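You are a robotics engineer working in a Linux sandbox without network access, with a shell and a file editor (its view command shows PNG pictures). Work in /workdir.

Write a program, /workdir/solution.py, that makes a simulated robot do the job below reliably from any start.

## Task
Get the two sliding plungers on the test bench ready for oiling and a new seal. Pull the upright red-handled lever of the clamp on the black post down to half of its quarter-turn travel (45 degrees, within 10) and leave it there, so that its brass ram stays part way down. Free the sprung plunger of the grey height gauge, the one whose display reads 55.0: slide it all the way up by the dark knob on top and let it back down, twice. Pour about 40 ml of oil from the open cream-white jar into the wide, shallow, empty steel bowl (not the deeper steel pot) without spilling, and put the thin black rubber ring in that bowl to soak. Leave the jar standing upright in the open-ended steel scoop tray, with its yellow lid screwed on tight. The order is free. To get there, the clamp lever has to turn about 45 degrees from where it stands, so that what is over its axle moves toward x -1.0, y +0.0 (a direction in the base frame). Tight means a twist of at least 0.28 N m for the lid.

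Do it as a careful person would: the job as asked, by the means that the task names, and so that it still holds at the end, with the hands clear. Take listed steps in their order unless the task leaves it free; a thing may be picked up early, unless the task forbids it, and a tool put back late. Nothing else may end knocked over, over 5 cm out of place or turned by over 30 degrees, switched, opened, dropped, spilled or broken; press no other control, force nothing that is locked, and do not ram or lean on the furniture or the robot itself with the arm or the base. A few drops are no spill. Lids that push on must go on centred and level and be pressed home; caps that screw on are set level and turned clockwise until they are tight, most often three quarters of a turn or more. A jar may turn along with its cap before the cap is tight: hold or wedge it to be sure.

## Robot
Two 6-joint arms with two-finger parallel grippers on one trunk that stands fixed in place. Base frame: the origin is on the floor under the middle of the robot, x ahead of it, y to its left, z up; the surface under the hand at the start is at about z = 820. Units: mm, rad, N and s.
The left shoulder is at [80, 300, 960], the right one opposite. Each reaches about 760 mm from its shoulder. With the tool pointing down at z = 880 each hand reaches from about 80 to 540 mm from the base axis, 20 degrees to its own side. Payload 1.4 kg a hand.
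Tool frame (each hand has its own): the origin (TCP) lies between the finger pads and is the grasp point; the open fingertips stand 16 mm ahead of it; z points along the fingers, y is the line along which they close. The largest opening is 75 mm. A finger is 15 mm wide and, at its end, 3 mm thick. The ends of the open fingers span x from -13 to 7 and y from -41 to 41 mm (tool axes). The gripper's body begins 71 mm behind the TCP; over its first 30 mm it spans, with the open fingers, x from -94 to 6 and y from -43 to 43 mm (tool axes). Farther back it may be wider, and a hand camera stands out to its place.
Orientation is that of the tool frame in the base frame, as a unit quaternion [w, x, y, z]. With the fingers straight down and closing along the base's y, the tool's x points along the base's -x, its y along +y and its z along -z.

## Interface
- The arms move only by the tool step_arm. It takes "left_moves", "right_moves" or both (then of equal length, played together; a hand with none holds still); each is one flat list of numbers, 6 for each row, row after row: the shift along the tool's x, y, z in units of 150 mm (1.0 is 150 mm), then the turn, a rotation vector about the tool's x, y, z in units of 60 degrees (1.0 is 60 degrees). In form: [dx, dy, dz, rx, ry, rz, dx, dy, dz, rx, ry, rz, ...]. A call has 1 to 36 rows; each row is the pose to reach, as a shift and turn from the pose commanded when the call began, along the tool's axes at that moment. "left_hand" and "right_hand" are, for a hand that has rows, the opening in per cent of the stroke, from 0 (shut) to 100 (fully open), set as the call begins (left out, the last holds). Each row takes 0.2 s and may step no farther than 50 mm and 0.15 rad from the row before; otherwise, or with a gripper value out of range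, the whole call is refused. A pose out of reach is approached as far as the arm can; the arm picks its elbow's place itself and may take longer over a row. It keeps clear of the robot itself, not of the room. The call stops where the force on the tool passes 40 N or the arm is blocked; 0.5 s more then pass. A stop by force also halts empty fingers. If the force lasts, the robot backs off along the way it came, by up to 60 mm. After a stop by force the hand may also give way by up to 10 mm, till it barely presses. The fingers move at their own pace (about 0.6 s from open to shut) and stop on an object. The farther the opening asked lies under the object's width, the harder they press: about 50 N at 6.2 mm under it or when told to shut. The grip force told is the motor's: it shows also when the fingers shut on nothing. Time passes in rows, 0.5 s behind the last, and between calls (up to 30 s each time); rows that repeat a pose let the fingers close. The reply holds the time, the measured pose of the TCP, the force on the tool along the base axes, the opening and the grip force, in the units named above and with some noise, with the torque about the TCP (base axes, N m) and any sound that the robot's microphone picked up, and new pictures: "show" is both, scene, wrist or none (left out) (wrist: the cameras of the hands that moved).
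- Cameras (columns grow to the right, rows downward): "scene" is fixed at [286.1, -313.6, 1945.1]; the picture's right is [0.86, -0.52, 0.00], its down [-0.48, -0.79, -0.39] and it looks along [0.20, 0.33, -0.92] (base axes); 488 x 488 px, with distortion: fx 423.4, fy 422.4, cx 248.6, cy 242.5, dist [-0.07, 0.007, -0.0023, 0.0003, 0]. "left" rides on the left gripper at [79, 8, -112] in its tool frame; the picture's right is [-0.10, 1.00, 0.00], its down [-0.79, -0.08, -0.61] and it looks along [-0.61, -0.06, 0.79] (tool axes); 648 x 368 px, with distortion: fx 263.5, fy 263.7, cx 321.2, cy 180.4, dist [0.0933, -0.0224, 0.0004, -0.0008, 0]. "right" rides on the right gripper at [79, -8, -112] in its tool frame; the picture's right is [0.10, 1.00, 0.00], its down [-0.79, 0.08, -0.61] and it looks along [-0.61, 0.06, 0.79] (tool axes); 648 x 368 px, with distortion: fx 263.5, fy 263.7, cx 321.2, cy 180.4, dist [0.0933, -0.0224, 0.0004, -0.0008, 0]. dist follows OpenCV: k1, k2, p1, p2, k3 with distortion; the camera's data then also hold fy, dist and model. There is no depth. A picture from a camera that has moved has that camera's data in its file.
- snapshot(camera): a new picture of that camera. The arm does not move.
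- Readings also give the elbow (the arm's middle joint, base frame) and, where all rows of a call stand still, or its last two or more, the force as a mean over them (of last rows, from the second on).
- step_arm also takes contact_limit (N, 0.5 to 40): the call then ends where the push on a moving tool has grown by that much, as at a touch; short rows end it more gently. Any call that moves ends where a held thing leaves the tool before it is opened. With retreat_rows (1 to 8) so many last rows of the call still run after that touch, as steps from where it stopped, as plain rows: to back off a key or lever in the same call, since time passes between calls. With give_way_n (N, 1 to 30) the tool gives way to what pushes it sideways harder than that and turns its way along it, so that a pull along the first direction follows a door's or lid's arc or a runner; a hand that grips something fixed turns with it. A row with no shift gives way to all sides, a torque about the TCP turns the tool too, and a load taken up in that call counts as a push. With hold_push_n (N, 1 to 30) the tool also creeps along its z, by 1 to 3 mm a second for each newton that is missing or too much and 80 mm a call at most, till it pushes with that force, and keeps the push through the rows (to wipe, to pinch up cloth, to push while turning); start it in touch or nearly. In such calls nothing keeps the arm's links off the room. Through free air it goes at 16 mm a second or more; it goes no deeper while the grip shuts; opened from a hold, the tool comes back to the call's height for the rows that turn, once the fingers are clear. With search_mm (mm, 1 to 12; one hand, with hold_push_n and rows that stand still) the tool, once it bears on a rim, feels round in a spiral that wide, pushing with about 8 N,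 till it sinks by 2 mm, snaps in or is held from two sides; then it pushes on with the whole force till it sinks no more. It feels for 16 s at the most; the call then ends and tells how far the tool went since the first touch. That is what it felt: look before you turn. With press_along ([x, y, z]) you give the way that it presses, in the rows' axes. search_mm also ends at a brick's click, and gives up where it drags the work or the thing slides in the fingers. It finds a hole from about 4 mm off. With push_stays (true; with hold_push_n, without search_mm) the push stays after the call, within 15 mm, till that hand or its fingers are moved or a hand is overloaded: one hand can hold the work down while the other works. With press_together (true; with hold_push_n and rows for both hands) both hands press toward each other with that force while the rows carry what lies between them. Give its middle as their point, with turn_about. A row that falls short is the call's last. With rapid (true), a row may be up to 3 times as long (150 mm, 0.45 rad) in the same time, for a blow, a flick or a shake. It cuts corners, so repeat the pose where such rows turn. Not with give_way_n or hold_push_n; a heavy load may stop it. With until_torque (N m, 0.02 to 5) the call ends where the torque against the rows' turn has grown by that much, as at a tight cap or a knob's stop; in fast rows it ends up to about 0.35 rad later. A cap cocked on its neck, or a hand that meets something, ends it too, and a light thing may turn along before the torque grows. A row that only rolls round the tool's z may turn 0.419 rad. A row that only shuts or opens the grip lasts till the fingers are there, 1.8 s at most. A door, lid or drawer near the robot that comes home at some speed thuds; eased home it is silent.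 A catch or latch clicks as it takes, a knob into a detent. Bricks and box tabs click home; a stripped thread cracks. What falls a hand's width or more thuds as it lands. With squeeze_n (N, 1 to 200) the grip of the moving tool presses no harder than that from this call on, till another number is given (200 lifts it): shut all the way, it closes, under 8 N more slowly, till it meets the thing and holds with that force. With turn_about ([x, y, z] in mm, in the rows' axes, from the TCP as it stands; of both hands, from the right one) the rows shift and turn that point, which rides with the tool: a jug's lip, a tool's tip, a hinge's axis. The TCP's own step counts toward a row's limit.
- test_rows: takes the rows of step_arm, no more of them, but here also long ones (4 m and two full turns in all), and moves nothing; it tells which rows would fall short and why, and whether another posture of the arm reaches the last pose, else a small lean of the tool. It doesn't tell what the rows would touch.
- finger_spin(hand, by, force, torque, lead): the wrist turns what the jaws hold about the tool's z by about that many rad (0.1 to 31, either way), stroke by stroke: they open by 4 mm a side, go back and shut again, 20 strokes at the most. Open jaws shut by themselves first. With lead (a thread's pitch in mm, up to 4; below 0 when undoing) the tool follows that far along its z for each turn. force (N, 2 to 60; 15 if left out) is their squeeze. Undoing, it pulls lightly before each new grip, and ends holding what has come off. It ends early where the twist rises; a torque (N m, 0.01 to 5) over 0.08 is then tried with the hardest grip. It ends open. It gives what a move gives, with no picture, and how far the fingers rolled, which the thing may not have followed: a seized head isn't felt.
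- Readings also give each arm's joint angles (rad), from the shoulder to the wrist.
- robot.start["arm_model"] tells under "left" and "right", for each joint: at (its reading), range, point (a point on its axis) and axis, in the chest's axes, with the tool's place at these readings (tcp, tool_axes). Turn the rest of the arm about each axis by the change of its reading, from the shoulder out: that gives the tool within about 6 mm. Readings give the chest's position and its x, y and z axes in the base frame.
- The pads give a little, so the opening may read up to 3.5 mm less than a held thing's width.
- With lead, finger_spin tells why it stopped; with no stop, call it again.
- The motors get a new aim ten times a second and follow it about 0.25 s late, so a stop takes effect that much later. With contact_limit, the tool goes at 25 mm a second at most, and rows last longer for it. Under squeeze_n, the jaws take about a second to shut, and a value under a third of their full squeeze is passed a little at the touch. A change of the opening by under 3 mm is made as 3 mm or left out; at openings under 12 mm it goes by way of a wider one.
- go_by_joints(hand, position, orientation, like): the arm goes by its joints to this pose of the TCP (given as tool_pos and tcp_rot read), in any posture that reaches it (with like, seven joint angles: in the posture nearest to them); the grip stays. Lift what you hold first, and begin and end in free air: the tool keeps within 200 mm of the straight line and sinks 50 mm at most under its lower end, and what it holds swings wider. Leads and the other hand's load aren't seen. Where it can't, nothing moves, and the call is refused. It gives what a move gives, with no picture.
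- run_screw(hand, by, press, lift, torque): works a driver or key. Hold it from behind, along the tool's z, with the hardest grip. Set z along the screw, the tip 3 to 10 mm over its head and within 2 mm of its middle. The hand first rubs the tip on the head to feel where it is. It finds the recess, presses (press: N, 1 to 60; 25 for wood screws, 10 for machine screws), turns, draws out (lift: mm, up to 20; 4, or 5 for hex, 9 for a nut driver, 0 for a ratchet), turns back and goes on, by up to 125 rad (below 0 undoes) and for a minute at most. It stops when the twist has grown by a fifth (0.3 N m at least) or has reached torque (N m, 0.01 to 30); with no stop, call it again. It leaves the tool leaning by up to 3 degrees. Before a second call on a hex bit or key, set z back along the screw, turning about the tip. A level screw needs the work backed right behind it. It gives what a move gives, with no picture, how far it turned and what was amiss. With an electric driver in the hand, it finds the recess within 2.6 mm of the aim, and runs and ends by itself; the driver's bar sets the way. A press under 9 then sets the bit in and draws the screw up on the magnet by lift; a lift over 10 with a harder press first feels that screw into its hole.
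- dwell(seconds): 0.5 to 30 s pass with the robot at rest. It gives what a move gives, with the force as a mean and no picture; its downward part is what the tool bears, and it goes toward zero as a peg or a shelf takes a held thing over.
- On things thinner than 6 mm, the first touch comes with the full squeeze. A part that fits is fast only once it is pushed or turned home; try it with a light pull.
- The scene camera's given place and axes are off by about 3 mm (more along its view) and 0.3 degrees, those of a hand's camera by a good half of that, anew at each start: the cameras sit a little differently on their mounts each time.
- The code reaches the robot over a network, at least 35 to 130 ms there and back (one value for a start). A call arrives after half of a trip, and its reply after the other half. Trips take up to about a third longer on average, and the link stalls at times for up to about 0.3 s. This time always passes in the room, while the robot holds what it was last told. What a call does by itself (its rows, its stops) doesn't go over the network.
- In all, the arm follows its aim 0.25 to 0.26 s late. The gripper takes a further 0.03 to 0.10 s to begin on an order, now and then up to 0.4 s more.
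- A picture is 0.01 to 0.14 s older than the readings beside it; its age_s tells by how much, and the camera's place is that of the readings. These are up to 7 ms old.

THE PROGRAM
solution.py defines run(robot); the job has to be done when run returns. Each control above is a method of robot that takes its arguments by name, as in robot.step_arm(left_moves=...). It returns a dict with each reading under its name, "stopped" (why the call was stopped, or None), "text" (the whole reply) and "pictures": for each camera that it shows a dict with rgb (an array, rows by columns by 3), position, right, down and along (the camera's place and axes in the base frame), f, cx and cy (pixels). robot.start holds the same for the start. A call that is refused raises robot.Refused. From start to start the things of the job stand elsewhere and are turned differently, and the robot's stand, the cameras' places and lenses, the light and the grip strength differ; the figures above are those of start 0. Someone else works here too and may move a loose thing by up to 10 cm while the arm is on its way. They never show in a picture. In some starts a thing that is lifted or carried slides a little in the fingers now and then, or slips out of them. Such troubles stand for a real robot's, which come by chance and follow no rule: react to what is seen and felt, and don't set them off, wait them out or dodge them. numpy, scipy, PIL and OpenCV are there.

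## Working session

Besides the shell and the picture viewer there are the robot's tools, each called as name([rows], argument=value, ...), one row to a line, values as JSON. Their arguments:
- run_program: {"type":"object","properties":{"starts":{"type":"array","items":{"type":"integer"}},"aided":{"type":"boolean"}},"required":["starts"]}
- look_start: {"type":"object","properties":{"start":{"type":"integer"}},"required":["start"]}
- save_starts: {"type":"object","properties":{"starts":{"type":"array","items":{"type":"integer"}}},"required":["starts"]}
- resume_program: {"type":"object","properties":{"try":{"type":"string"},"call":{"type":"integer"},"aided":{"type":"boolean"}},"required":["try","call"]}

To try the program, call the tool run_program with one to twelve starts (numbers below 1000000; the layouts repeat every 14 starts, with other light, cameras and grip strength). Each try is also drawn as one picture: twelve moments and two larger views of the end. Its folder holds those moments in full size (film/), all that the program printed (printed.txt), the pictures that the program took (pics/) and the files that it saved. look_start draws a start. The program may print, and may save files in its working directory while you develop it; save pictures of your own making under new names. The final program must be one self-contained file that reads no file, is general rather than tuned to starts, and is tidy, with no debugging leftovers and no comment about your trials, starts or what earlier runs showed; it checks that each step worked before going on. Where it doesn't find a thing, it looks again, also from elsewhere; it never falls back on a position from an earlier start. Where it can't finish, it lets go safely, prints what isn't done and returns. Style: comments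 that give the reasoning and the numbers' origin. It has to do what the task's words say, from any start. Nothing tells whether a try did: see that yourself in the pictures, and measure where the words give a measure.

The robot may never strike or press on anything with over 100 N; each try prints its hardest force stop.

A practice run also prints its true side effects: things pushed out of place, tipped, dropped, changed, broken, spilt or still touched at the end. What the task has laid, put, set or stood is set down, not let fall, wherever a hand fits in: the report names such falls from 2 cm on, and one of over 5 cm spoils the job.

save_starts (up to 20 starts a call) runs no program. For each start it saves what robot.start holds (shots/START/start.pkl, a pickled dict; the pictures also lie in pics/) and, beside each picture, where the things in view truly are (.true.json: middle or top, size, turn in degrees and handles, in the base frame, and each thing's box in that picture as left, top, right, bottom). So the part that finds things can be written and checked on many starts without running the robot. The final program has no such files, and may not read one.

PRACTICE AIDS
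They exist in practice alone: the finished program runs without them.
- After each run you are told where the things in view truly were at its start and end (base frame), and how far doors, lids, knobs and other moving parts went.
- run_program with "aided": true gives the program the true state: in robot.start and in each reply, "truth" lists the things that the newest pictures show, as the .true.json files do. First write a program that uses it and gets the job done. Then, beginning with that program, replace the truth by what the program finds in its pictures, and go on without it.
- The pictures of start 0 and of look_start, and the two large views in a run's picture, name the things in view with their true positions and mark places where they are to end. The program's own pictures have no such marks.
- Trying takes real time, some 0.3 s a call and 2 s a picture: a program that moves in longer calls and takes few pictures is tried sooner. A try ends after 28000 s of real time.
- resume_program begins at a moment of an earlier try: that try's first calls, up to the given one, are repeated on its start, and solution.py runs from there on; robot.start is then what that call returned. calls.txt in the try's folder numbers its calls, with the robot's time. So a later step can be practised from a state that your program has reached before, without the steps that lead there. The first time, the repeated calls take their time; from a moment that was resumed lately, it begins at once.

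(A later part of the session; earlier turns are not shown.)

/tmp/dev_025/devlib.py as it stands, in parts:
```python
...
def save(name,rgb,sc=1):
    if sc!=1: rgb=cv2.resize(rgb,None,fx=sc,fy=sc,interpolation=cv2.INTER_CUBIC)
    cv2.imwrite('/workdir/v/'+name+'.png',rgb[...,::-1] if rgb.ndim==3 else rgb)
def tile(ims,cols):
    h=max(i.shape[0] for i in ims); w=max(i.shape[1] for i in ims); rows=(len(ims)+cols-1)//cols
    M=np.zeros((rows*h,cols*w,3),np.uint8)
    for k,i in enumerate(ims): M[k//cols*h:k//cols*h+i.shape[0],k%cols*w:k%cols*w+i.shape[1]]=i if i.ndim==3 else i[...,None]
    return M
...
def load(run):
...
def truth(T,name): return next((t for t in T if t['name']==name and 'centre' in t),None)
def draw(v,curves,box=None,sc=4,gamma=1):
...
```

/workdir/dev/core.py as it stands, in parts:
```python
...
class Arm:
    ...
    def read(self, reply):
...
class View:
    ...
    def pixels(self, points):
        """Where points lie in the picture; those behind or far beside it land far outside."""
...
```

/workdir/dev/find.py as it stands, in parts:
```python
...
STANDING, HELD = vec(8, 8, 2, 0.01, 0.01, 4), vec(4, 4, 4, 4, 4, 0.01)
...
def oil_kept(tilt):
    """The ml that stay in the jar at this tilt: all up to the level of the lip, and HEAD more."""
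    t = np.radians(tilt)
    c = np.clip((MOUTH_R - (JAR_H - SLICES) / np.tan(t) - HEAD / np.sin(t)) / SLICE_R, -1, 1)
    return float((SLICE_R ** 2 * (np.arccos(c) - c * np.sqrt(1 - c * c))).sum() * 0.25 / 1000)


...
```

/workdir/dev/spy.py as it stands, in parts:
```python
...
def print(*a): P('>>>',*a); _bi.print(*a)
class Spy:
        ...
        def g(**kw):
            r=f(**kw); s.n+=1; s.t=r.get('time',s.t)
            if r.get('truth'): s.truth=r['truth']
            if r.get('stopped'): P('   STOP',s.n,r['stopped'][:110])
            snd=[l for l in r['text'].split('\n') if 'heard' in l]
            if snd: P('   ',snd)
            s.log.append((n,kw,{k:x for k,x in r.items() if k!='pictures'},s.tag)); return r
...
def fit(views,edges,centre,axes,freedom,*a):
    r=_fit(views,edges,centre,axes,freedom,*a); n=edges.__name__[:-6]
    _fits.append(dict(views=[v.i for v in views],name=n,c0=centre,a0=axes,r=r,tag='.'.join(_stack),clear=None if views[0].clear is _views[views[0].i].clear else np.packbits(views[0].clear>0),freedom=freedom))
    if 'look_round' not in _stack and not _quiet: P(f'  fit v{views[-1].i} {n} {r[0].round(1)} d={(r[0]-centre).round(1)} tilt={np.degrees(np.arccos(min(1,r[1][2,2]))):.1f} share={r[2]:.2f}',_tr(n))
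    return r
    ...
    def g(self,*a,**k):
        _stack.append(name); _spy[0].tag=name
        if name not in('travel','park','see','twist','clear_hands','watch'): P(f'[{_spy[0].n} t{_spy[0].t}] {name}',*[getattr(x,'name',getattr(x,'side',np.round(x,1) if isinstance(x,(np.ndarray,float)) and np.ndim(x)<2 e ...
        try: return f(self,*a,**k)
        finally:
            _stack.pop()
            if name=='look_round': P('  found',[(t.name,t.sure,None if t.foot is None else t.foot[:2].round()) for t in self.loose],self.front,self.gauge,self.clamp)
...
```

```bash
cd /workdir/runs; grep -A40 -m1 "free_plunger" 027_start57/out.txt | cut -c1-150; grep found 027_start57/out.txt; echo; grep -A27 -m1 "free_plunger" 027_start68/out.txt | cut -c1-150;  grep -E "ring|found|>>>" 027_start68/out.txt | cut -c1-130 | head -32
```

```text
[231 t337.0] free_plunger
[231 t337.0] home_in left  [ 677.   117.5 1069. ]  
    233 l n1 p=[ 547.   156.4 1105.7] e=[-0.3  0.5  0.4] F=[ 2.  0. -3.] o=59.8
  fit v75 knob [ 681.3  120.7 1068.8] d=[ 4.3  3.2 -0.2] tilt=0.0 share=0.61 c=[670.0, 110.0, 1030.0] n=-0.0
    235 l n3 p=[ 606.4  142.9 1088.4] e=[-0.7  0.2 -1.1] F=[-6.  1.  0.] o=59.8
  fit v76 knob [ 686.2  119.5 1069.6] d=[ 5.  -1.2  0.8] tilt=0.0 share=0.46 c=[670.0, 110.0, 1030.0] n=-0.0
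    237 l n2 p=[ 648.7  129.9 1084.4] e=[-0.5 -0.6  4.4] F=[-1. -1.  1.] o=59.8
  fit v77 knob [ 685.6  121.3 1069.5] d=[-0.6  1.8 -0.1] tilt=0.0 share=0.36 c=[670.0, 110.0, 1030.0] n=-0.0
>>> trouble: the gauge's knob does not show
    239 l n6 p=[ 648.9  130.3 1084.3] e=[ 0.2  0.5 -0.1] F=[-4.  1. -1.] o=75.0
    240 l n6 p=[ 585.5  149.9 1101.3] e=[ 1.7  0.7 -0.8] F=[ 6. -2.  2.] o=75.0
[241 t351.1] free_plunger
[241 t351.1] home_in left  [ 677.   117.5 1069. ]  
    243 l n1 p=[ 542.6  126.9 1106.1] e=[0.5 0.1 0.9] F=[ 0.  0. -3.] o=59.8
  fit v78 knob [ 677.9  119.3 1070.1] d=[0.9 1.8 1.1] tilt=0.0 share=0.47 c=[670.0, 110.0, 1030.0] n=-0.0
    245 l n3 p=[ 601.1  127.  1091.8] e=[0.3 2.3 1.1] F=[-10.   2.  -4.] o=59.8
  fit v79 knob [ 680.1  119.3 1070.1] d=[ 2.2 -0.   0. ] tilt=0.0 share=0.44 c=[670.0, 110.0, 1030.0] n=-0.0
    247 l n2 p=[ 641.6  121.5 1081.7] e=[ 0.  -0.5  1.3] F=[-9.  4. -4.] o=59.8
  fit v80 knob [ 679.7  119.3 1069.6] d=[-0.4  0.  -0.5] tilt=0.0 share=0.33 c=[670.0, 110.0, 1030.0] n=-0.0
>>> trouble: the gauge's knob does not show
    249 l n6 p=[ 641.3  120.8 1082.2] e=[-0.3 -0.7  0.5] F=[-0. -0.  0.] o=75.0
    250 l n6 p=[ 573.9  125.4 1095.6] e=[-0.2 -0.7 -3.7] F=[-3.  3. -3.] o=75.0
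[251 t366.1] free_plunger
[251 t366.1] home_in left  [ 677.   117.5 1069. ]  
    253 l n1 p=[ 558.4  181.4 1106.3] e=[-0.3 -1.7  1. ] F=[4. 0. 0.] o=59.8
  fit v81 knob [ 679.1  119.7 1067.9] d=[ 2.1  2.2 -1.1] tilt=0.0 share=0.40 c=[670.0, 110.0, 1030.0] n=-0.0
    255 l n3 p=[ 610.   158.5 1088.7] e=[-1.5  1.3  0.1] F=[-10.   1.  -2.] o=59.8
  fit v82 knob [ 679.7  119.4 1068. ] d=[ 0.6 -0.3  0. ] tilt=0.0 share=0.37 c=[670.0, 110.0, 1030.0] n=-0.0
    257 l n2 p=[ 646.8  137.9 1080.6] e=[ 1.4 -0.6  2.3] F=[-11.   2.  -4.] o=59.8
  fit v83 knob [ 679.3  119.2 1067.7] d=[ 0.2 -0.4 -0.3] tilt=0.0 share=0.37 c=[670.0, 110.0, 1030.0] n=-0.0
>>> trouble: the gauge's knob does not show
    259 l n6 p=[ 646.7  137.9 1081.2] e=[-0.1 -0.   0.6] F=[-4.  1. -1.] o=75.0
    260 l n6 p=[ 586.7  170.6 1096.2] e=[-0.6  0.2 -1.8] F=[ 6. -1.  2.] o=75.0
[261 t379.7] free_plunger
[261 t379.7] home_in left  [ 677.   117.5 1069. ]  
    263 l n1 p=[ 544.1  102.9 1104.2] e=[ 1.6 -0.3 -1.1] F=[-2.  1. -5.] o=59.8
  fit v84 knob [ 677.9  114.5 1069.1] d=[ 0.9 -3.   0.1] tilt=0.0 share=0.73 c=[670.0, 110.0, 1030.0] n=-0.0
    265 l n3 p=[ 600.2  107.3 1091.5] e=[-0.9  1.   1.6] F=[-9.  4. -4.] o=59.8
  fit v85 knob [ 678.9  113.9 1069.3] d=[ 1.  -0.6  0.2] tilt=0.0 share=0.76 c=[670.0, 110.0, 1030.0] n=-0.0
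    267 l n2 p=[ 641.1  110.6 1081.1] e=[0.6 0.7 1.4] F=[-11.   4.  -3.] o=59.8
  fit v86 knob [ 681.2  113.8 1069.3] d=[ 2.3 -0.1  0. ] tilt=0.0 share=0.79 c=[670.0, 110.0, 1030.0] n=-0.0
  found [('ring', True, array([322., -13.])), ('lid', True, array([394.,  82.])), ('jar', True, array([437., -14.])), ('bowl', True, array([ 426., -154.])), ('tray', True, array([436., 361.]))] 266.0 [665.  117.5 820. ] [ 692.5 -205.   820. ]

[329 t491.2] free_plunger
[329 t491.2] home_in left  [ 674.5   62.5 1069. ]  
    331 l n1 p=[ 549.4  111.4 1105.8] e=[1.  0.1 0.6] F=[ 3. -2.  1.] o=60.0
  fit v120 knob [ 675.7   65.7 1068.9] d=[ 1.2  3.2 -0.1] tilt=0.0 share=0.75 c=[670.0, 60.0, 1030.0] n=-0.0
    333 l n3 p=[ 603.9   96.7 1088.1] e=[ 0.2  3.1 -1.6] F=[-4.  1. -1.] o=60.0
  fit v121 knob [ 685.1   62.3 1068.8] d=[ 9.4 -3.4 -0.1] tilt=0.0 share=0.91 c=[670.0, 60.0, 1030.0] n=-0.0
    335 l n3 p=[ 649.    76.9 1083.3] e=[-0.1  0.6  4.1] F=[-11.   2.  -4.] o=60.0
  fit v122 knob [ 688.5   60.8 1069.5] d=[ 3.4 -1.5  0.7] tilt=0.0 share=0.56 c=[670.0, 60.0, 1030.0] n=-0.0
    337 l n6 p=[ 688.2   59.7 1068.9] e=[-0.3 -1.1 -0.6] F=[-9.  4. -3.] o=60.0
    338 l n6 p=[ 688.3   58.8 1067.9] e=[ 0.1 -0.9 -1. ] F=[-7.  3. -0.] o=18.6
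    ['heard: thud']
    339 l n13 p=[ 689.7   61.6 1108.6] e=[  1.1   0.7 -20.9] F=[ 1. -1. -1.] o=18.6
    340 l n4 p=[ 689.7   61.7 1109.3] e=[  1.2   0.8 -32.2] F=[ 3. -2. -3.] o=18.6
    341 l n14 p=[ 689.    61.8 1068.6] e=[0.5 1.  3. ] F=[ 6. -3.  4.] o=18.6
    342 l n6 p=[ 688.8   61.7 1067.7] e=[0.4 1.2 2.2] F=[ 3. -1.  1.] o=60.0
    343 l n5 p=[ 652.7   75.7 1074.7] e=[ 0.2  0.9 -5.2] F=[ 7. -4.  2.] o=60.0
  fit v123 knob [ 688.    60.9 1071.9] d=[-0.5  0.1  2.4] tilt=0.0 share=0.94 c=[670.0, 60.0, 1030.0] n=-0.0
    345 l n5 p=[ 687.9   60.1 1073.8] e=[-0.7 -0.7  4.3] F=[-11.   4.  -3.] o=60.0
    346 l n6 p=[ 687.4   59.4 1073.9] e=[-0.5 -0.7  0.1] F=[-4.  2. -0.] o=18.6
    347 l n12 p=[ 689.2   61.8 1110.1] e=[  0.7   0.9 -19.4] F=[-6.  2. -5.] o=18.6
    348 l n4 p=[ 688.8   61.7 1113.4] e=[  0.3   0.8 -28.1] F=[ 6. -3. -0.] o=18.6
    349 l n14 p=[ 688.6   61.6 1074. ] e=[0.  0.8 8.5] F=[ 1. -1.  3.] o=18.6
    350 l n6 p=[ 688.    61.1 1073.2] e=[-0.4  0.7  7.6] F=[-3.  1. -1.] o=59.4
    351 l n5 p=[ 652.2   75.  1077.4] e=[-0.3  0.2 -2.5] F=[ 8. -2.  3.] o=59.4
  fit v124 knob [ 687.9   60.5 1071.9] d=[-0.6 -0.4  2.4] tilt=0.0 share=0.98 c=[670.0, 60.0, 1030.0] n=-0.0
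    353 l n9 p=[ 565.2  110.2 1109.5] e=[2.8 0.3 5.5] F=[ 3. -2.  1.] o=59.4
[354 t536.6] pull_lever
[354 t536.6] home_in right  [ 695.  -257.5 1108. ]  
  found [('ring', True, array([ 389., -206.])), ('lid', True, array([391.,  33.])), ('jar', True, array([455., -39.])), ('bowl', T
[47 t66.0] soak_ring
[47 t66.0] take_ring
[47 t66.0] approach right ring  13.9
  fit v21 ring [ 387.  -205.   819.8] d=[-1.5  0.9 -0.2] tilt=0.0 share=0.41 c=[385.0, -212.0, 822.0] t=0
  fit v22 ring [ 386.7 -203.6  820.3] d=[-0.4  1.4  0.3] tilt=0.0 share=0.37 c=[385.0, -212.0, 822.0] t=0
  fit v22 ring [ 386.7 -203.6  820.3] d=[-0.4  1.4  0.3] tilt=0.0 share=0.37 c=[385.0, -212.0, 822.0] t=0
  fit v23 ring [ 386.6 -206.4  820. ] d=[-0.5 -1.4  0. ] tilt=0.0 share=0.34 c=[385.0, -212.0, 822.0] t=0
  fit v22 ring [ 459.6 -197.5  820. ] d=[0. 0. 0.] tilt=0.0 share=0.00 c=[385.0, -212.0, 822.0] t=0
  fit v23 ring [ 460.4 -197.7  820. ] d=[ 0.8 -0.2  0. ] tilt=0.0 share=0.46 c=[385.0, -212.0, 822.0] t=0
>>> trouble: the ring is not where it was
  fit v24 ring [ 460.4 -197.8  820. ] d=[ 0. -0.  0.] tilt=0.0 share=0.01 c=[385.0, -212.0, 822.0] t=0
  found [('ring', True, array([ 388., -206.])), ('lid', True, array([391.,  34.])), ('jar', True, array([457., -42.])), ('bowl', T
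[92 t145.3] soak_ring
  fit v42 ring [ 482.1 -168.2  820. ] d=[ 1.3 -2.3 -0. ] tilt=0.0 share=0.08 c=[385.0, -212.0, 822.0] t=0
  fit v42 ring [ 527.7 -164.   820. ] d=[ 0.6 -3.  -0. ] tilt=0.0 share=0.06 c=[385.0, -212.0, 822.0] t=0
  fit v42 ring [ 464.5 -199.7  820. ] d=[0. 0. 0.] tilt=0.0 share=0.00 c=[385.0, -212.0, 822.0] t=0
[95 t154.5] take_ring
[95 t154.5] approach right ring  13.9
  fit v43 ring [ 386.7 -204.5  820. ] d=[-1.1  1.8  0. ] tilt=0.0 share=0.52 c=[385.0, -212.0, 822.0] t=0
  fit v44 ring [ 387.  -203.6  820. ] d=[0.3 0.8 0. ] tilt=0.0 share=0.38 c=[385.0, -212.0, 822.0] t=0
  fit v44 ring [ 387.  -203.6  820. ] d=[-1.   0.9 -0. ] tilt=0.0 share=0.38 c=[385.0, -212.0, 822.0] t=0
  fit v45 ring [ 386.4 -206.1  820. ] d=[-1.6 -1.6  0. ] tilt=0.0 share=0.32 c=[385.0, -212.0, 822.0] t=0
  fit v44 ring [ 414.9 -203.9  820.1] d=[0.7 3.1 0.1] tilt=0.0 share=0.06 c=[385.0, -212.0, 822.0] t=0
  fit v45 ring [ 414.3 -206.6  820. ] d=[ 0.1  0.4 -0. ] tilt=0.0 share=0.13 c=[385.0, -212.0, 822.0] t=0
  fit v44 ring [ 460.5 -195.7  820. ] d=[0. 0. 0.] tilt=0.0 share=0.00 c=[385.0, -212.0, 822.0] t=0
  fit v45 ring [ 460.5 -194.9  820. ] d=[-0.   0.8 -0. ] tilt=0.0 share=0.45 c=[385.0, -212.0, 822.0] t=0
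>>> trouble: the ring is not where it was
  fit v46 ring [ 460.5 -194.9  820. ] d=[ 0. -0.  0.] tilt=0.0 share=0.00 c=[385.0, -212.0, 822.0] t=0
  found [('ring', True, array([ 387., -207.])), ('lid', True, array([392.,  31.])), ('jar', True, array([455., -40.])), ('bowl', T
[140 t214.5] soak_ring
  fit v64 ring [ 499.4 -235.5  820. ] d=[-1.1  2.3 -0. ] tilt=0.0 share=0.05 c=[385.0, -212.0, 822.0] t=0
```

```bash
cd /workdir/runs; head -120 027_start56/out.txt | cut -c1-175 | sed -n '1,112p'
```

```text
[4 t6.9] check_places 
[4 t6.9] look_round
  found [('ring', True, array([ 297., -167.])), ('lid', True, array([335.,  32.])), ('jar', True, array([456.,  11.])), ('bowl', True, array([ 391., -160.])), ('tray', True, a
[47 t65.3] soak_ring
[47 t65.3] take_ring
[47 t65.3] approach right ring  13.9
    49 r n1 p=[ 283.7 -163.8  956.4] e=[-0.4 -0.4  0.7] F=[-4. -1. -2.] o=75.2
  fit v21 ring [ 298.7 -167.5  819.5] d=[ 1.3 -0.2 -0.5] tilt=0.0 share=0.82 c=[303.0, -173.0, 822.0] t=0
    51 r n3 p=[ 287.2 -162.5  905.4] e=[ 1.7  1.1 -0.2] F=[1. 2. 2.] o=75.2
  fit v22 ring [ 299.9 -166.8  819.9] d=[ 1.3  0.8 -0.1] tilt=0.0 share=0.42 c=[303.0, -173.0, 822.0] t=0
    53 r n6 p=[ 287.9 -163.6  904.5] e=[ 0.7 -1.1 -0.9] F=[-1.  0.  1.] o=22.0
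    54 r n7 p=[ 288.1 -165.   850.7] e=[ 1.4 -2.3  0.7] F=[ 2. -0.  2.] o=22.0
    55 r n5 p=[ 286.3 -162.8  837.6] e=[-0.5 -0.   7.6] F=[-0. -0.  8.] o=22.0
[55 t95.2] shut_on right ring
   STOP 56 stopped in row 1 (right hand): the force on the tool passed its limit at 40 N (the readings are from after the
    56 r n6 p=[ 287.6 -164.1  840.9] e=[ 0.9 -1.5 10.9] F=[-0. -0. -0.] o=4.4
>>> trouble: stopped in row 1 (right hand): the force on the tool passed its limit at 40 N (the readings are from after the stop)
    57 r n6 p=[ 287.6 -163.8  840.8] e=[ 0.   0.3 -0.1] F=[-1. -1.  1.] o=35.2
    58 r n6 p=[ 286.  -162.1  909.8] e=[-0.9  0.6 -1.2] F=[ 0.  0. -2.] o=35.2
[60 t105.4] check_places 
  fit v23 ring [ 300.1 -170.3  820. ] d=[ 0.2 -3.5  0. ] tilt=0.0 share=1.00 c=[305.0, -174.0, 822.0] t=0
  fit v23 lid [335.9  33.1 820. ] d=[1.  0.8 0. ] tilt=0.0 share=0.99 
  fit v23 jar [454.   11.1 819.9] d=[-1.6 -0.2 -0.1] tilt=0.0 share=0.87 c=[459.0, 8.0, 864.0] t=0
  fit v23 bowl [ 391.9 -162.6  820. ] d=[ 0.7 -2.7 -0. ] tilt=0.0 share=0.85 c=[396.0, -167.0, 848.0] t=0
  fit v23 tray [392.5 233.3 820. ] d=[ 0.3 -1.5 -0. ] tilt=0.0 share=0.78 
[61 t105.4] soak_ring
    63 r n6 p=[ 391.  -160.4  952.1] e=[ 0.1 -0.1  0.1] F=[-3. -2. -1.] o=75.2
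  fit v24 bowl [ 392.5 -159.7  818.2] d=[ 1.3  0.2 -1.8] tilt=0.0 share=0.82 c=[396.0, -167.0, 848.0] t=0
  fit v24 ring [ 358.9 -139.6  820. ] d=[ 1.4 -2.4 -0. ] tilt=0.0 share=0.14 c=[305.0, -174.0, 822.0] t=0
  fit v24 ring [ 387.5 -199.   819.9] d=[-2.5  2.  -0.1] tilt=0.0 share=0.06 c=[305.0, -174.0, 822.0] t=0
  fit v24 ring [ 405.2 -124.6  819.9] d=[ 0.2 -2.4 -0.1] tilt=0.0 share=0.10 c=[305.0, -174.0, 822.0] t=0
[64 t110.2] take_ring
[64 t110.2] approach right ring  13.9
    66 r n1 p=[ 286.3 -162.6  951.6] e=[-0.4  0.2 -4.4] F=[-3. -2. -2.] o=75.2
  fit v25 ring [ 299.6 -167.   819.8] d=[-0.4 -0.3 -0.2] tilt=0.0 share=0.80 c=[305.0, -174.0, 822.0] t=0
    68 r n2 p=[ 287.9 -162.1  908.6] e=[1.6 0.9 2.7] F=[-0.  0.  2.] o=75.2
  fit v26 ring [ 300.4 -169.6  819.8] d=[ 0.8 -2.5 -0.2] tilt=0.0 share=0.70 c=[305.0, -174.0, 822.0] t=0
    70 r n6 p=[ 286.7 -162.9  906.4] e=[-1.2 -0.8 -2.2] F=[1. 0. 1.] o=22.4
    71 r n8 p=[ 286.4 -165.2  849. ] e=[-0.9  0.3 -1. ] F=[-0.  1.  2.] o=22.4
    72 r n4 p=[ 288.  -166.2  837.4] e=[ 0.8 -0.7  7.5] F=[2. 2. 8.] o=22.0
[72 t121.1] shut_on right ring
    73 r n6 p=[ 288.7 -165.7  837.4] e=[ 1.5 -0.3  7.5] F=[1. 1. 7.] o=4.4
[73 t123.0] carry right [ 392.5 -159.7  943.2] 
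    74 r n25 p=[ 391.6 -159.2  943.2] e=[-1.1  0.3 -0.2] F=[-8. -4. -2.] o=4.4
  fit v27 bowl [ 392.5 -159.5  818.9] d=[-0.1  0.2 -1.1] tilt=0.0 share=0.76 c=[396.0, -167.0, 848.0] t=0
[75 t128.6] lower right [ 377.8 -152.5  842.6] 
    76 r n9 p=[ 377.9 -152.5  854.4] e=[-0.  -0.2 -0.4] F=[-4. -4.  1.] o=4.4
    77 r n6 p=[ 378.8 -150.6  842.2] e=[0.8 1.7 6.4] F=[1. 0. 5.] o=4.4
    78 r n1 p=[ 377.3 -152.3  843.4] e=[-0.7  0.   1.1] F=[ 3.  1. -2.] o=4.4
    79 r n6 p=[ 377.9 -151.4  843.8] e=[0.1 0.6 1.4] F=[ 0. -0. -2.] o=18.4
    80 r n7 p=[ 391.4 -159.1  946.2] e=[-1.1  0.2  2.2] F=[-0. -0. -2.] o=18.4
    83 r n6 p=[ 393.5 -159.1  957.5] e=[ 0.1 -0.  -0. ] F=[-4. -2. -1.] o=75.2
  fit v28 bowl [ 392.  -159.8  818.3] d=[-0.4 -0.4 -1.7] tilt=0.0 share=0.86 c=[396.0, -167.0, 848.0] t=0
  fit v28 ring [ 390.2 -165.5  820.1] d=[0.6 1.9 0.1] tilt=0.0 share=0.74 c=[393.0, -173.0, 826.0] t=0
[85 t145.0] check_places 
  fit v29 lid [335.9  33.2 820. ] d=[1.  0.8 0. ] tilt=0.0 share=0.99 
  fit v29 jar [454.1  11.1 819.9] d=[-1.5 -0.2 -0.1] tilt=0.0 share=0.87 c=[459.0, 8.0, 864.0] t=0
  fit v29 bowl [ 392.1 -162.6  820. ] d=[ 0.1 -2.8 -0. ] tilt=0.0 share=0.83 c=[396.0, -167.0, 848.0] t=0
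  fit v29 tray [392.5 233.4 820. ] d=[ 0.2 -1.5 -0. ] tilt=0.0 share=0.76 
[86 t145.0] pour_oil
[86 t145.0] move jar [272. -35. 820.]
[86 t145.0] approach left jar 
    88 l n1 p=[445.1  17.7 972.8] e=[ 6.5 -5.9 -1.4] F=[-1.  1. -2.] o=75.2
  fit v30 jar [456.7   9.  820.9] d=[ 1.1 -2.3  0.9] tilt=0.0 share=0.84 c=[459.0, 8.0, 864.0] t=0
    90 l n2 p=[440.1  22.4 926.9] e=[-6.6  6.1 -0.8] F=[ 6. -5.  3.] o=75.2
  fit v31 jar [457.2   8.9 819.8] d=[ 0.5 -0.1 -0.2] tilt=0.0 share=0.79 c=[459.0, 8.0, 864.0] t=0
    92 l n3 p=[453.1  11.7 898.8] e=[ 1.5 -1.2  3.8] F=[ 7. -6.  3.] o=75.2
  fit v32 jar [454.9   7.8 819.7] d=[-2.3 -1.1 -0.3] tilt=0.0 share=0.80 c=[459.0, 8.0, 864.0] t=0
    94 l n6 p=[453.6   9.5 854.2] e=[-1.   1.6 -3.3] F=[-5.  3.  0.] o=75.2
[94 t155.4] shut_on left jar
    95 l n6 p=[453.5   8.6 854.2] e=[-0.1 -0.9  0.1] F=[ 3. -2.  1.] o=66.0
[95 t157.4] set_down left [272. -35. 820.]
[95 t157.4] carry left [271.1 -33.7 854.5] 
    96 l n3 p=[441.3  -2.8 868.5] e=[ 0.2 -2.  -3.9] F=[10. -7. -1.] o=66.0
  held v33 jar [441.5  -2.7 832.9] tilt=1.1 slid=1.5 [0.95 0.93 0.36 0.35 0.24 0.27] c=[447.0, -3.0, 877.0] t=1
    98 l n4 p=[390.4 -31.6 878.5] e=[0.7 2.7 0.9] F=[ 7. -6. -0.] o=66.0
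  held v34 jar [390.8 -31.3 843.2] tilt=0.3 slid=0.5 [0.93 0.87 0.38 0.37 0.29 0.2 ] c=[397.0, -32.0, 886.0] t=0
    100 l n5 p=[330.8 -44.9 886.7] e=[-1.9 -0.7 -0.1] F=[-1.  4. -3.] o=66.0
  held v35 jar [331.3 -44.9 852.2] tilt=0.9 slid=0.9 [0.93 0.85 0.28 0.42 0.26 0.19] c=[338.0, -46.0, 895.0] t=0
    102 l n5 p=[272.7 -32.7 874.9] e=[1.8 0.7 2.5] F=[ 4. -6. -1.] o=66.0
  held v36 jar [273.3 -32.6 839.8] tilt=0.3 slid=0.6 [0.92 0.89 0.37 0.32 0.22 0.19] c=[279.0, -34.0, 882.0] t=0
[103 t164.4] lower left [271.2 -35.2 855.1] 
    104 l n1 p=[272.6 -35.2 867.9] e=[ 1.5 -0.3  1. ] F=[-0.  3.  1.] o=66.0
    105 l n6 p=[270.1 -35.5 856. ] e=[-1.  -0.5  8.1] F=[ 2. -3.  7.] o=66.0
    106 l n1 p=[269.1 -34.7 857.7] e=[-1.9  0.3  1.9] F=[-0.  2. -3.] o=66.0
    107 l n6 p=[270.6 -36.1 859. ] e=[-0.7 -1.3  3.3] F=[-1.  2. -2.] o=75.2
    108 l n8 p=[262.4 -22.6 945.2] e=[-0.3 -0.4  1. ] F=[-0.  0. -1.] o=75.2
  fit v37 jar [272.  -34.1 819.9] d=[ 2.1 -0.1 -0.1] tilt=0.0 share=0.80 c=[277.0, -35.0, 864.0] t=0
[111 t177.5] approach right jar 
    113 r n1 p=[272.5 -32.1 978.7] e=[0.4 1.8 0.7] F=[-3. -4. -4.] o=75.2
  fit v38 jar [273.6 -28.4 821.1] d=[1.6 5.7 1.1] tilt=0.0 share=0.92 c=[277.0, -35.0, 864.0] t=0
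    115 r n2 p=[272.3 -29.8 930.2] e=[-1.4 -1.6  0.9] F=[2. 1. 3.] o=75.2
  fit v39 jar [272.4 -27.4 820.8] d=[-1.3  1.   0.8] tilt=0.0 share=0.91 c=[277.0, -35.0, 864.0] t=0
    117 r n3 p=[272.5 -28.  894.7] e=[ 0.  -0.8 -2.2] F=[-1. -2.  0.] o=75.2
  fit v40 jar [272.4 -27.4 820.7] d=[0.  0.  0.7] tilt=0.0 share=0.90 c=[277.0, -35.0, 864.0] t=0
    119 r n6 p=[272.  -26.3 859.9] e=[-0.5  0.9  1.1] F=[0. 0. 2.] o=75.2
[119 t186.6] gauge_oil 
  OIL 38.125 109.9 [(38.125, 0.2), (38.125, 0.33), (38.125, 0.34)]
[119 t186.6] shut_on right jar
    120 r n6 p=[271.8 -26.6 859.7] e=[-0.2 -0.4 -0.1] F=[ 0. -1.  2.] o=66.0
[120 t188.6] tip_out 40.0
[120 t188.6] carry right [ 421.  -146.6  932.8] 
    121 r n3 p=[296.  -19.2 887.6] e=[ 0.8  0.  -3.2] F=[-4. -4. -2.] o=66.0
  held v41 jar [295.7 -18.  849.6] tilt=1.4 slid=2.0 [0.95 0.82 0.41 0.42 0.4  0.25] c=[299.0, -25.0, 892.0] t=2
    123 r n7 p=[374.3  -8.6 894.5] e=[-1.9 -2.6 -0.6] F=[-2. -2. -2.] o=66.0
  held v42 jar [377.   -5.7 856. ] tilt=6.1 slid=0.7 [0.91 0.85 0.45 0.42 0.41 0.21] c=[377.0, -15.0, 899.0] t=7
    125 r n6 p=[420.6 -39.6 900.1] e=[ 1.8  0.8 -1.8] F=[8. 6. 0.] o=66.0
  held v43 jar [427.2 -35.1 863. ] tilt=12.9 slid=0.9 [0.91 0.88 0.4  0.38 0.28 0.16] c=[422.0, -46.0, 905.0] t=13
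    127 r n10 p=[ 418.5 -147.1  940.9] e=[-2.6 -0.6  0.4] F=[7. 3. 1.] o=66.0
  held v44 jar [ 429.4 -141.   904. ] tilt=19.0 slid=1.3 [0.88 0.88 0.29 0.34 0.3  0.23] c=[420.0, -152.0, 946.0] t=20
  held v45 jar [ 429.4 -141.   903.8] tilt=18.9 slid=0.2 [0.86 0.85 0.36 0.37 0.33 0.31] c=[420.0, -152.0, 946.0] t=20
  fit v45 bowl [ 391.9 -161.3  819.1] d=[-0.1 -1.5 -0.9] tilt=0.0 share=1.00 c=[396.0, -167.0, 848.0] t=0
```

```bash
cd /workdir/dev; cat > t62.py <<'E'
from devlib import *
ims=[]
def crop(r,i,name,w,sc,gamma=.6):
    d=L[r]; v=d['V'][i]; f=[f for f in d['fits'] if f['views'][-1]==i and f['name']==name][0]
    E=globals()[name+'_edges'](v,*f['r'][:2]); uv=v.pixels(f['r'][0])[0].astype(int)
    box=(max(0,uv[0]-w),max(0,uv[1]-w),uv[0]+w,uv[1]+w)
    ims.append(draw(v,[e[0][0][::2] for e in E],box,sc,gamma))
L={r:load('027_start%d'%r) for r in(57,68)}
for i in(75,77,80,86): crop(57,i,'knob',40,4)
for i in(21,22,44): crop(68,i,'ring',40,4)
crop(68,122,'knob',40,4)
save('a',tile(ims,4))
E
python t62.py
```

```text
(no output)
```

View /workdir/v/a.png

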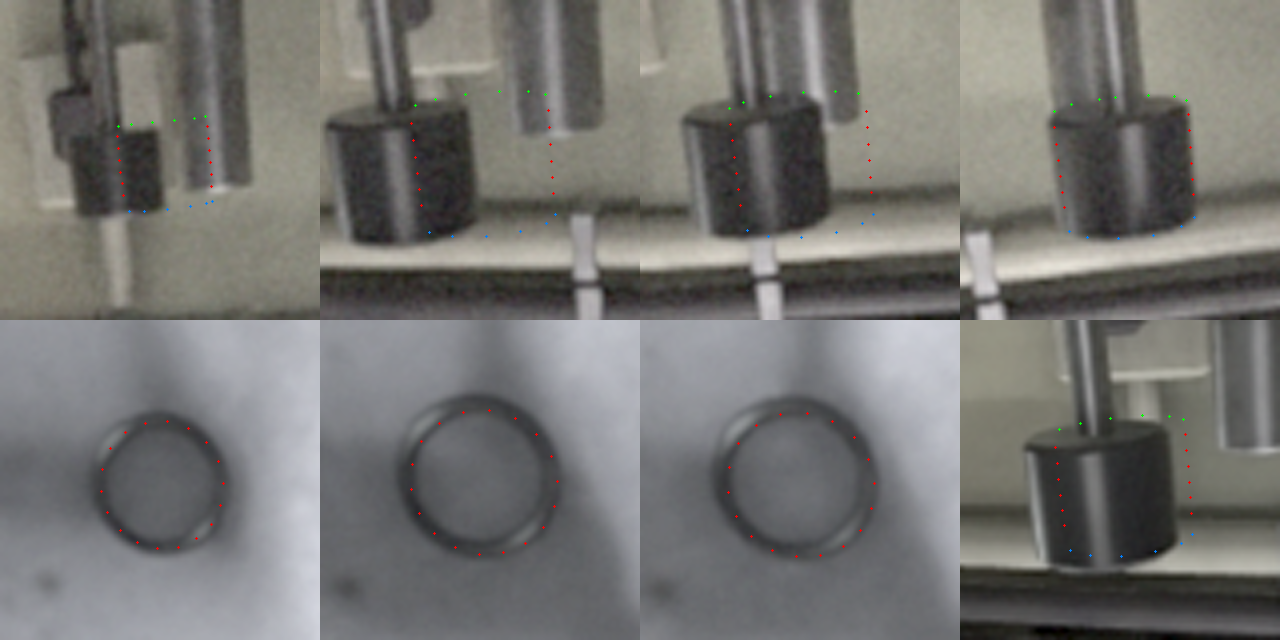

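```bash
cd /workdir/runs; sed -n '113,150p' 027_start56/out.txt | cut -c1-175; for r in 026_* 027_*; do echo -n "$r "; grep -E "OIL|HOLD" $r/out.txt | awk '{ if($1=="OIL") printf "%s ",$3; else printf "[%s %s %s] ",$3,$5,$NF}'; grep -B8 HOLD $r/out.txt | grep held | tail -1 | awk '{for(i=1;i<=NF;i++) if($i ~ /^tilt=/) printf "%s %s",$i,$NF}'; echo; done
```

```text
    130 r n14 p=[ 432.  -145.3  932.7] e=[-3.4 -1.1 -3.8] F=[4. 2. 0.] o=66.0
  held v46 jar [ 462.2 -131.6  912.2] tilt=58.8 slid=0.2 [0.88 0.74 0.35 0.27 0.31 0.23] c=[431.0, -152.0, 935.0] t=60
    132 r n23 p=[ 434.5 -145.2  944.4] e=[-0.2 -0.9 -5. ] F=[3. 2. 0.] o=66.0
    133 r n30 p=[ 434.4 -142.7  954.1] e=[0.3 1.8 2. ] F=[0. 0. 1.] o=65.6
  HOLD aimed 76.9 believed 77.4 c=[433.0, -151.0, 953.0] t=78
    135 r n19 p=[ 427.5 -148.9  937.7] e=[5.6 0.8 4.2] F=[ 0. -2. -1.] o=65.6
[135 t218.0] set_down right [272. -35. 820.]
[135 t218.0] carry right [273.  -35.3 858.9] 
    136 r n3 p=[ 427.9 -124.5  941.6] e=[-0.5  0.1  1. ] F=[-5. -3. -3.] o=65.6
  held v48 jar [ 441.4 -117.4  902.6] tilt=20.1 slid=3.2 [0.82 0.85 0.35 0.32 0.21 0.2 ] c=[430.0, -131.0, 947.0] t=22
    138 r n8 p=[423.  -43.2 901.2] e=[ 2.5 -0.2 -1.2] F=[-9. -7. -3.] o=65.6
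  held v49 jar [431.6 -36.8 862.5] tilt=14.6 slid=1.7 [0.87 0.85 0.4  0.4  0.23 0.15] c=[425.0, -51.0, 907.0] t=16
    140 r n6 p=[375.4  -9.6 894. ] e=[-1.   0.8  0.3] F=[ 3.  3. -1.] o=65.6
  held v50 jar [378.8  -5.  854.6] tilt=8.2 slid=0.7 [0.85 0.84 0.4  0.43 0.39 0.21] c=[379.0, -17.0, 899.0] t=9
    142 r n9 p=[274.1 -33.5 879.7] e=[1.  1.5 2.7] F=[-1. -1. -1.] o=65.6
  held v51 jar [273.5 -32.  840.9] tilt=1.3 slid=1.0 [0.94 0.92 0.49 0.45 0.44 0.25] c=[278.0, -41.0, 884.0] t=2
[143 t226.7] lower right [273.  -35.8 858.8] 
    144 r n1 p=[273.2 -35.4 870.6] e=[ 0.1  0.1 -0.3] F=[0. 1. 1.] o=65.6
    145 r n6 p=[273.9 -35.7 859.6] e=[ 0.8 -0.1  7.7] F=[3. 3. 6.] o=65.6
    146 r n1 p=[273.2 -36.  860.3] e=[ 0.1 -0.4  0.6] F=[ 2.  1. -2.] o=65.6
    147 r n6 p=[273.5 -36.  860.5] e=[ 0.7 -0.7  0.8] F=[ 1.  2. -2.] o=75.2
    148 r n6 p=[272.6 -37.3 930.7] e=[ 0.2 -1.6  0.9] F=[-3. -3. -2.] o=75.2
[148 t234.4] approach right jar 
    151 r n1 p=[272.5 -35.3 980.3] e=[ 0.2 -0.3  0.7] F=[-1. -0.  0.] o=75.2
  fit v52 jar [273.1 -36.  821. ] d=[ 0.9 -0.8  1. ] tilt=0.0 share=0.90 c=[277.0, -42.0, 864.0] t=0
    153 r n3 p=[275.9 -36.7 931.2] e=[ 2.8 -0.9  2.2] F=[0. 1. 2.] o=75.2
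  fit v53 jar [273.1 -36.  820.6] d=[0.1 0.  0.6] tilt=0.0 share=0.88 c=[277.0, -42.0, 864.0] t=0
    155 r n3 p=[271.4 -34.1 896.3] e=[-1.8  1.7 -0.4] F=[2. 1. 2.] o=75.2
  fit v54 jar [271.8 -34.8 820.8] d=[-1.3  1.2  0.8] tilt=0.0 share=0.88 c=[277.0, -42.0, 864.0] t=0
    157 r n6 p=[270.9 -33.8 857.4] e=[-1.   0.8 -1.5] F=[ 0. -0.  3.] o=75.2
[157 t241.9] gauge_oil 
  OIL 23.125 63.1 [(22.875, 0.2), (23.375, 0.32), (23.125, 0.39)]
    158 r n6 p=[270.8 -34.2 928.3] e=[-0.2 -0.8  0.7] F=[ 4.  3. -2.] o=75.2
>>> poured 47 ml of 110
[160 t248.4] check_places 
  fit v55 lid [335.9  33.1 820. ] d=[1.  0.8 0. ] tilt=0.0 share=0.99 
  fit v55 jar [272.6 -38.9 820. ] d=[ 0.7 -4.1  0. ] tilt=0.0 share=0.98 c=[277.0, -42.0, 864.0] t=0
  fit v55 bowl [ 391.7 -162.6  820. ] d=[-0.2 -1.3 -0. ] tilt=0.0 share=0.92 c=[396.0, -167.0, 848.0] t=0
026_start43 118.5 [74.8 74.6 t=74] 77.2 tilt=57.8 t=58
026_start45 109.1 [77.1 76.9 t=77] 69.4 tilt=58.9 t=59
026_start51 99.8 [79.5 79.8 t=80] 61.6 tilt=62.0 t=62
026_start52 94.3 [81.0 81.2 t=82] 54.6 tilt=62.8 t=63
027_start56 109.9 [76.9 77.4 t=78] 63.1 tilt=58.8 t=60
027_start57 106.8 [77.7 77.8 t=78] 63.9 tilt=60.8 t=61
027_start58 116.1 [75.4 75.2 t=75] 81.0 [76.0 75.9 t=76] 75.6 tilt=66.4 t=67
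027_start59 99.8 [79.5 79.9 t=81] 57.7 tilt=61.0 t=62
027_start60 118.5 [74.8 75.6 t=76] 77.2 tilt=58.2 t=59
027_start61 92.7 [81.4 81.3 t=82] 57.7 [82.1 81.9 t=83] 53.0 tilt=71.1 t=72
027_start62 102.9 [78.7 79.0 t=80] 62.3 tilt=60.9 t=62
027_start63 90.4 [82.1 82.1 t=82] 51.4 tilt=64.0 t=64
027_start64 95.9 [80.6 80.2 t=81] 56.9 tilt=62.6 t=63
027_start65 97.4 [80.2 80.2 t=81] 57.7 tilt=63.0 t=64
027_start66 89.6 [82.3 82.1 t=83] 52.2 tilt=64.7 t=65
027_start68 123.1 [73.7 74.0 t=74] 85.7 tilt=56.9 t=57
```

```bash
cd /workdir/dev; cat > t63.py <<'E'
from devlib import *
import re
R=[]
for r in sorted(glob.glob('/workdir/runs/02[6-9]_*')+glob.glob('/workdir/runs/03*')):
    t=open(r+'/out.txt').read(); d=load(r)
    ev=re.findall(r'OIL \S+ (\S+)|HOLD aimed (\S+) believed (\S+) .*t=(\d+)',t)
    holds=[e for e in d['plays'] if e['tag'].endswith('tip_out') and len(e['qs'])>=25 and np.allclose(e['qs'][-1],e['qs'][-20])]
    k=0
    for a,b in zip(ev,ev[1:]):
        if a[1] and b[0]:
            e=holds[k]; k+=1; v=next(v for v in d['V'] if v.call==e['call']+2)
            f=[f for f in d['fits'] if f['name']=='jar' and 'watch' in f['tag'] and f['views'][-1]==v.i-1]
            f=max(f,key=lambda f:f['r'][2]); vp=d['V'][v.i-1]; T=lambda x:v.R@vp.R.T@x
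            c=v.o+T(f['r'][0]-vp.o); g=fit([v],jar_edges,c,T(f['r'][1]),HELD); tl=np.degrees(np.arccos(g[1][2,2]))
            tr=truth(v.truth,'assembly oil jar')
            R.append([float(b[0])-oil_kept(x) for x in(float(a[1]),float(a[2]),tl,float(a[3]))])
            print(r[-10:],a[1:],'%.1f %.2f'%(tl,g[2]),np.round(R[-1],1),tr['yaw'])
R=np.array(R); print(R.mean(0),R.std(0))
E
python t63.py
```

```text
26_start43 ('74.8', '74.6', '74') 73.8 0.88 [-1.3 -2.1 -5.2 -4.6] -61.0
26_start45 ('77.1', '76.9', '77') 76.8 0.91 [ 0.2 -0.6 -1.1 -0.2] 40.0
26_start51 ('79.5', '79.8', '80') 79.9 0.85 [1.7 2.9 3.1 3.6] -5.0
26_start52 ('81.0', '81.2', '82') 81.4 0.82 [0.3 1.1 2.  4. ] -62.0
27_start56 ('76.9', '77.4', '78') 77.9 0.90 [-6.9 -4.9 -2.8 -2.6] -68.0
27_start57 ('77.7', '77.8', '78') 78.4 0.83 [-2.9 -2.5 -0.2 -1.8] -62.0
27_start58 ('75.4', '75.2', '75') 74.5 0.86 [5.  4.2 1.2 3.3] 104.0
27_start58 ('76.0', '75.9', '76') 76.1 0.84 [2.  1.6 2.3 2. ] 106.0
27_start59 ('79.5', '79.9', '81') 80.1 0.94 [-2.2 -0.7  0.1  3.4] 13.0
27_start60 ('74.8', '75.6', '76') 75.8 0.91 [-1.3  2.   2.9  3.6] 76.0
27_start61 ('81.4', '81.3', '82') 81.0 0.80 [4.9 4.6 3.6 7.1] -75.0
27_start61 ('82.1', '81.9', '83') 83.0 0.93 [2.8 2.  5.9 6. ] -75.0
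27_start62 ('78.7', '79.0', '80') 79.9 0.89 [-0.6  0.5  4.1  4.3] -61.0
27_start63 ('82.1', '82.1', '82') 82.5 0.82 [1.2 1.2 2.7 0.8] 136.0
27_start64 ('80.6', '80.2', '81') 80.7 0.88 [ 1.2 -0.3  1.6  2.6] 94.0
27_start65 ('80.2', '80.2', '81') 81.2 0.92 [0.5 0.5 4.  3.4] 95.0
27_start66 ('82.3', '82.1', '83') 82.3 0.90 [2.7 2.  2.8 5.2] -63.0
27_start68 ('73.7', '74.0', '74') 73.3 0.88 [2.7 3.9 1.  3.9] 93.0
[0.55 0.84 1.55 2.47] [2.79 2.39 2.58 2.96]
```

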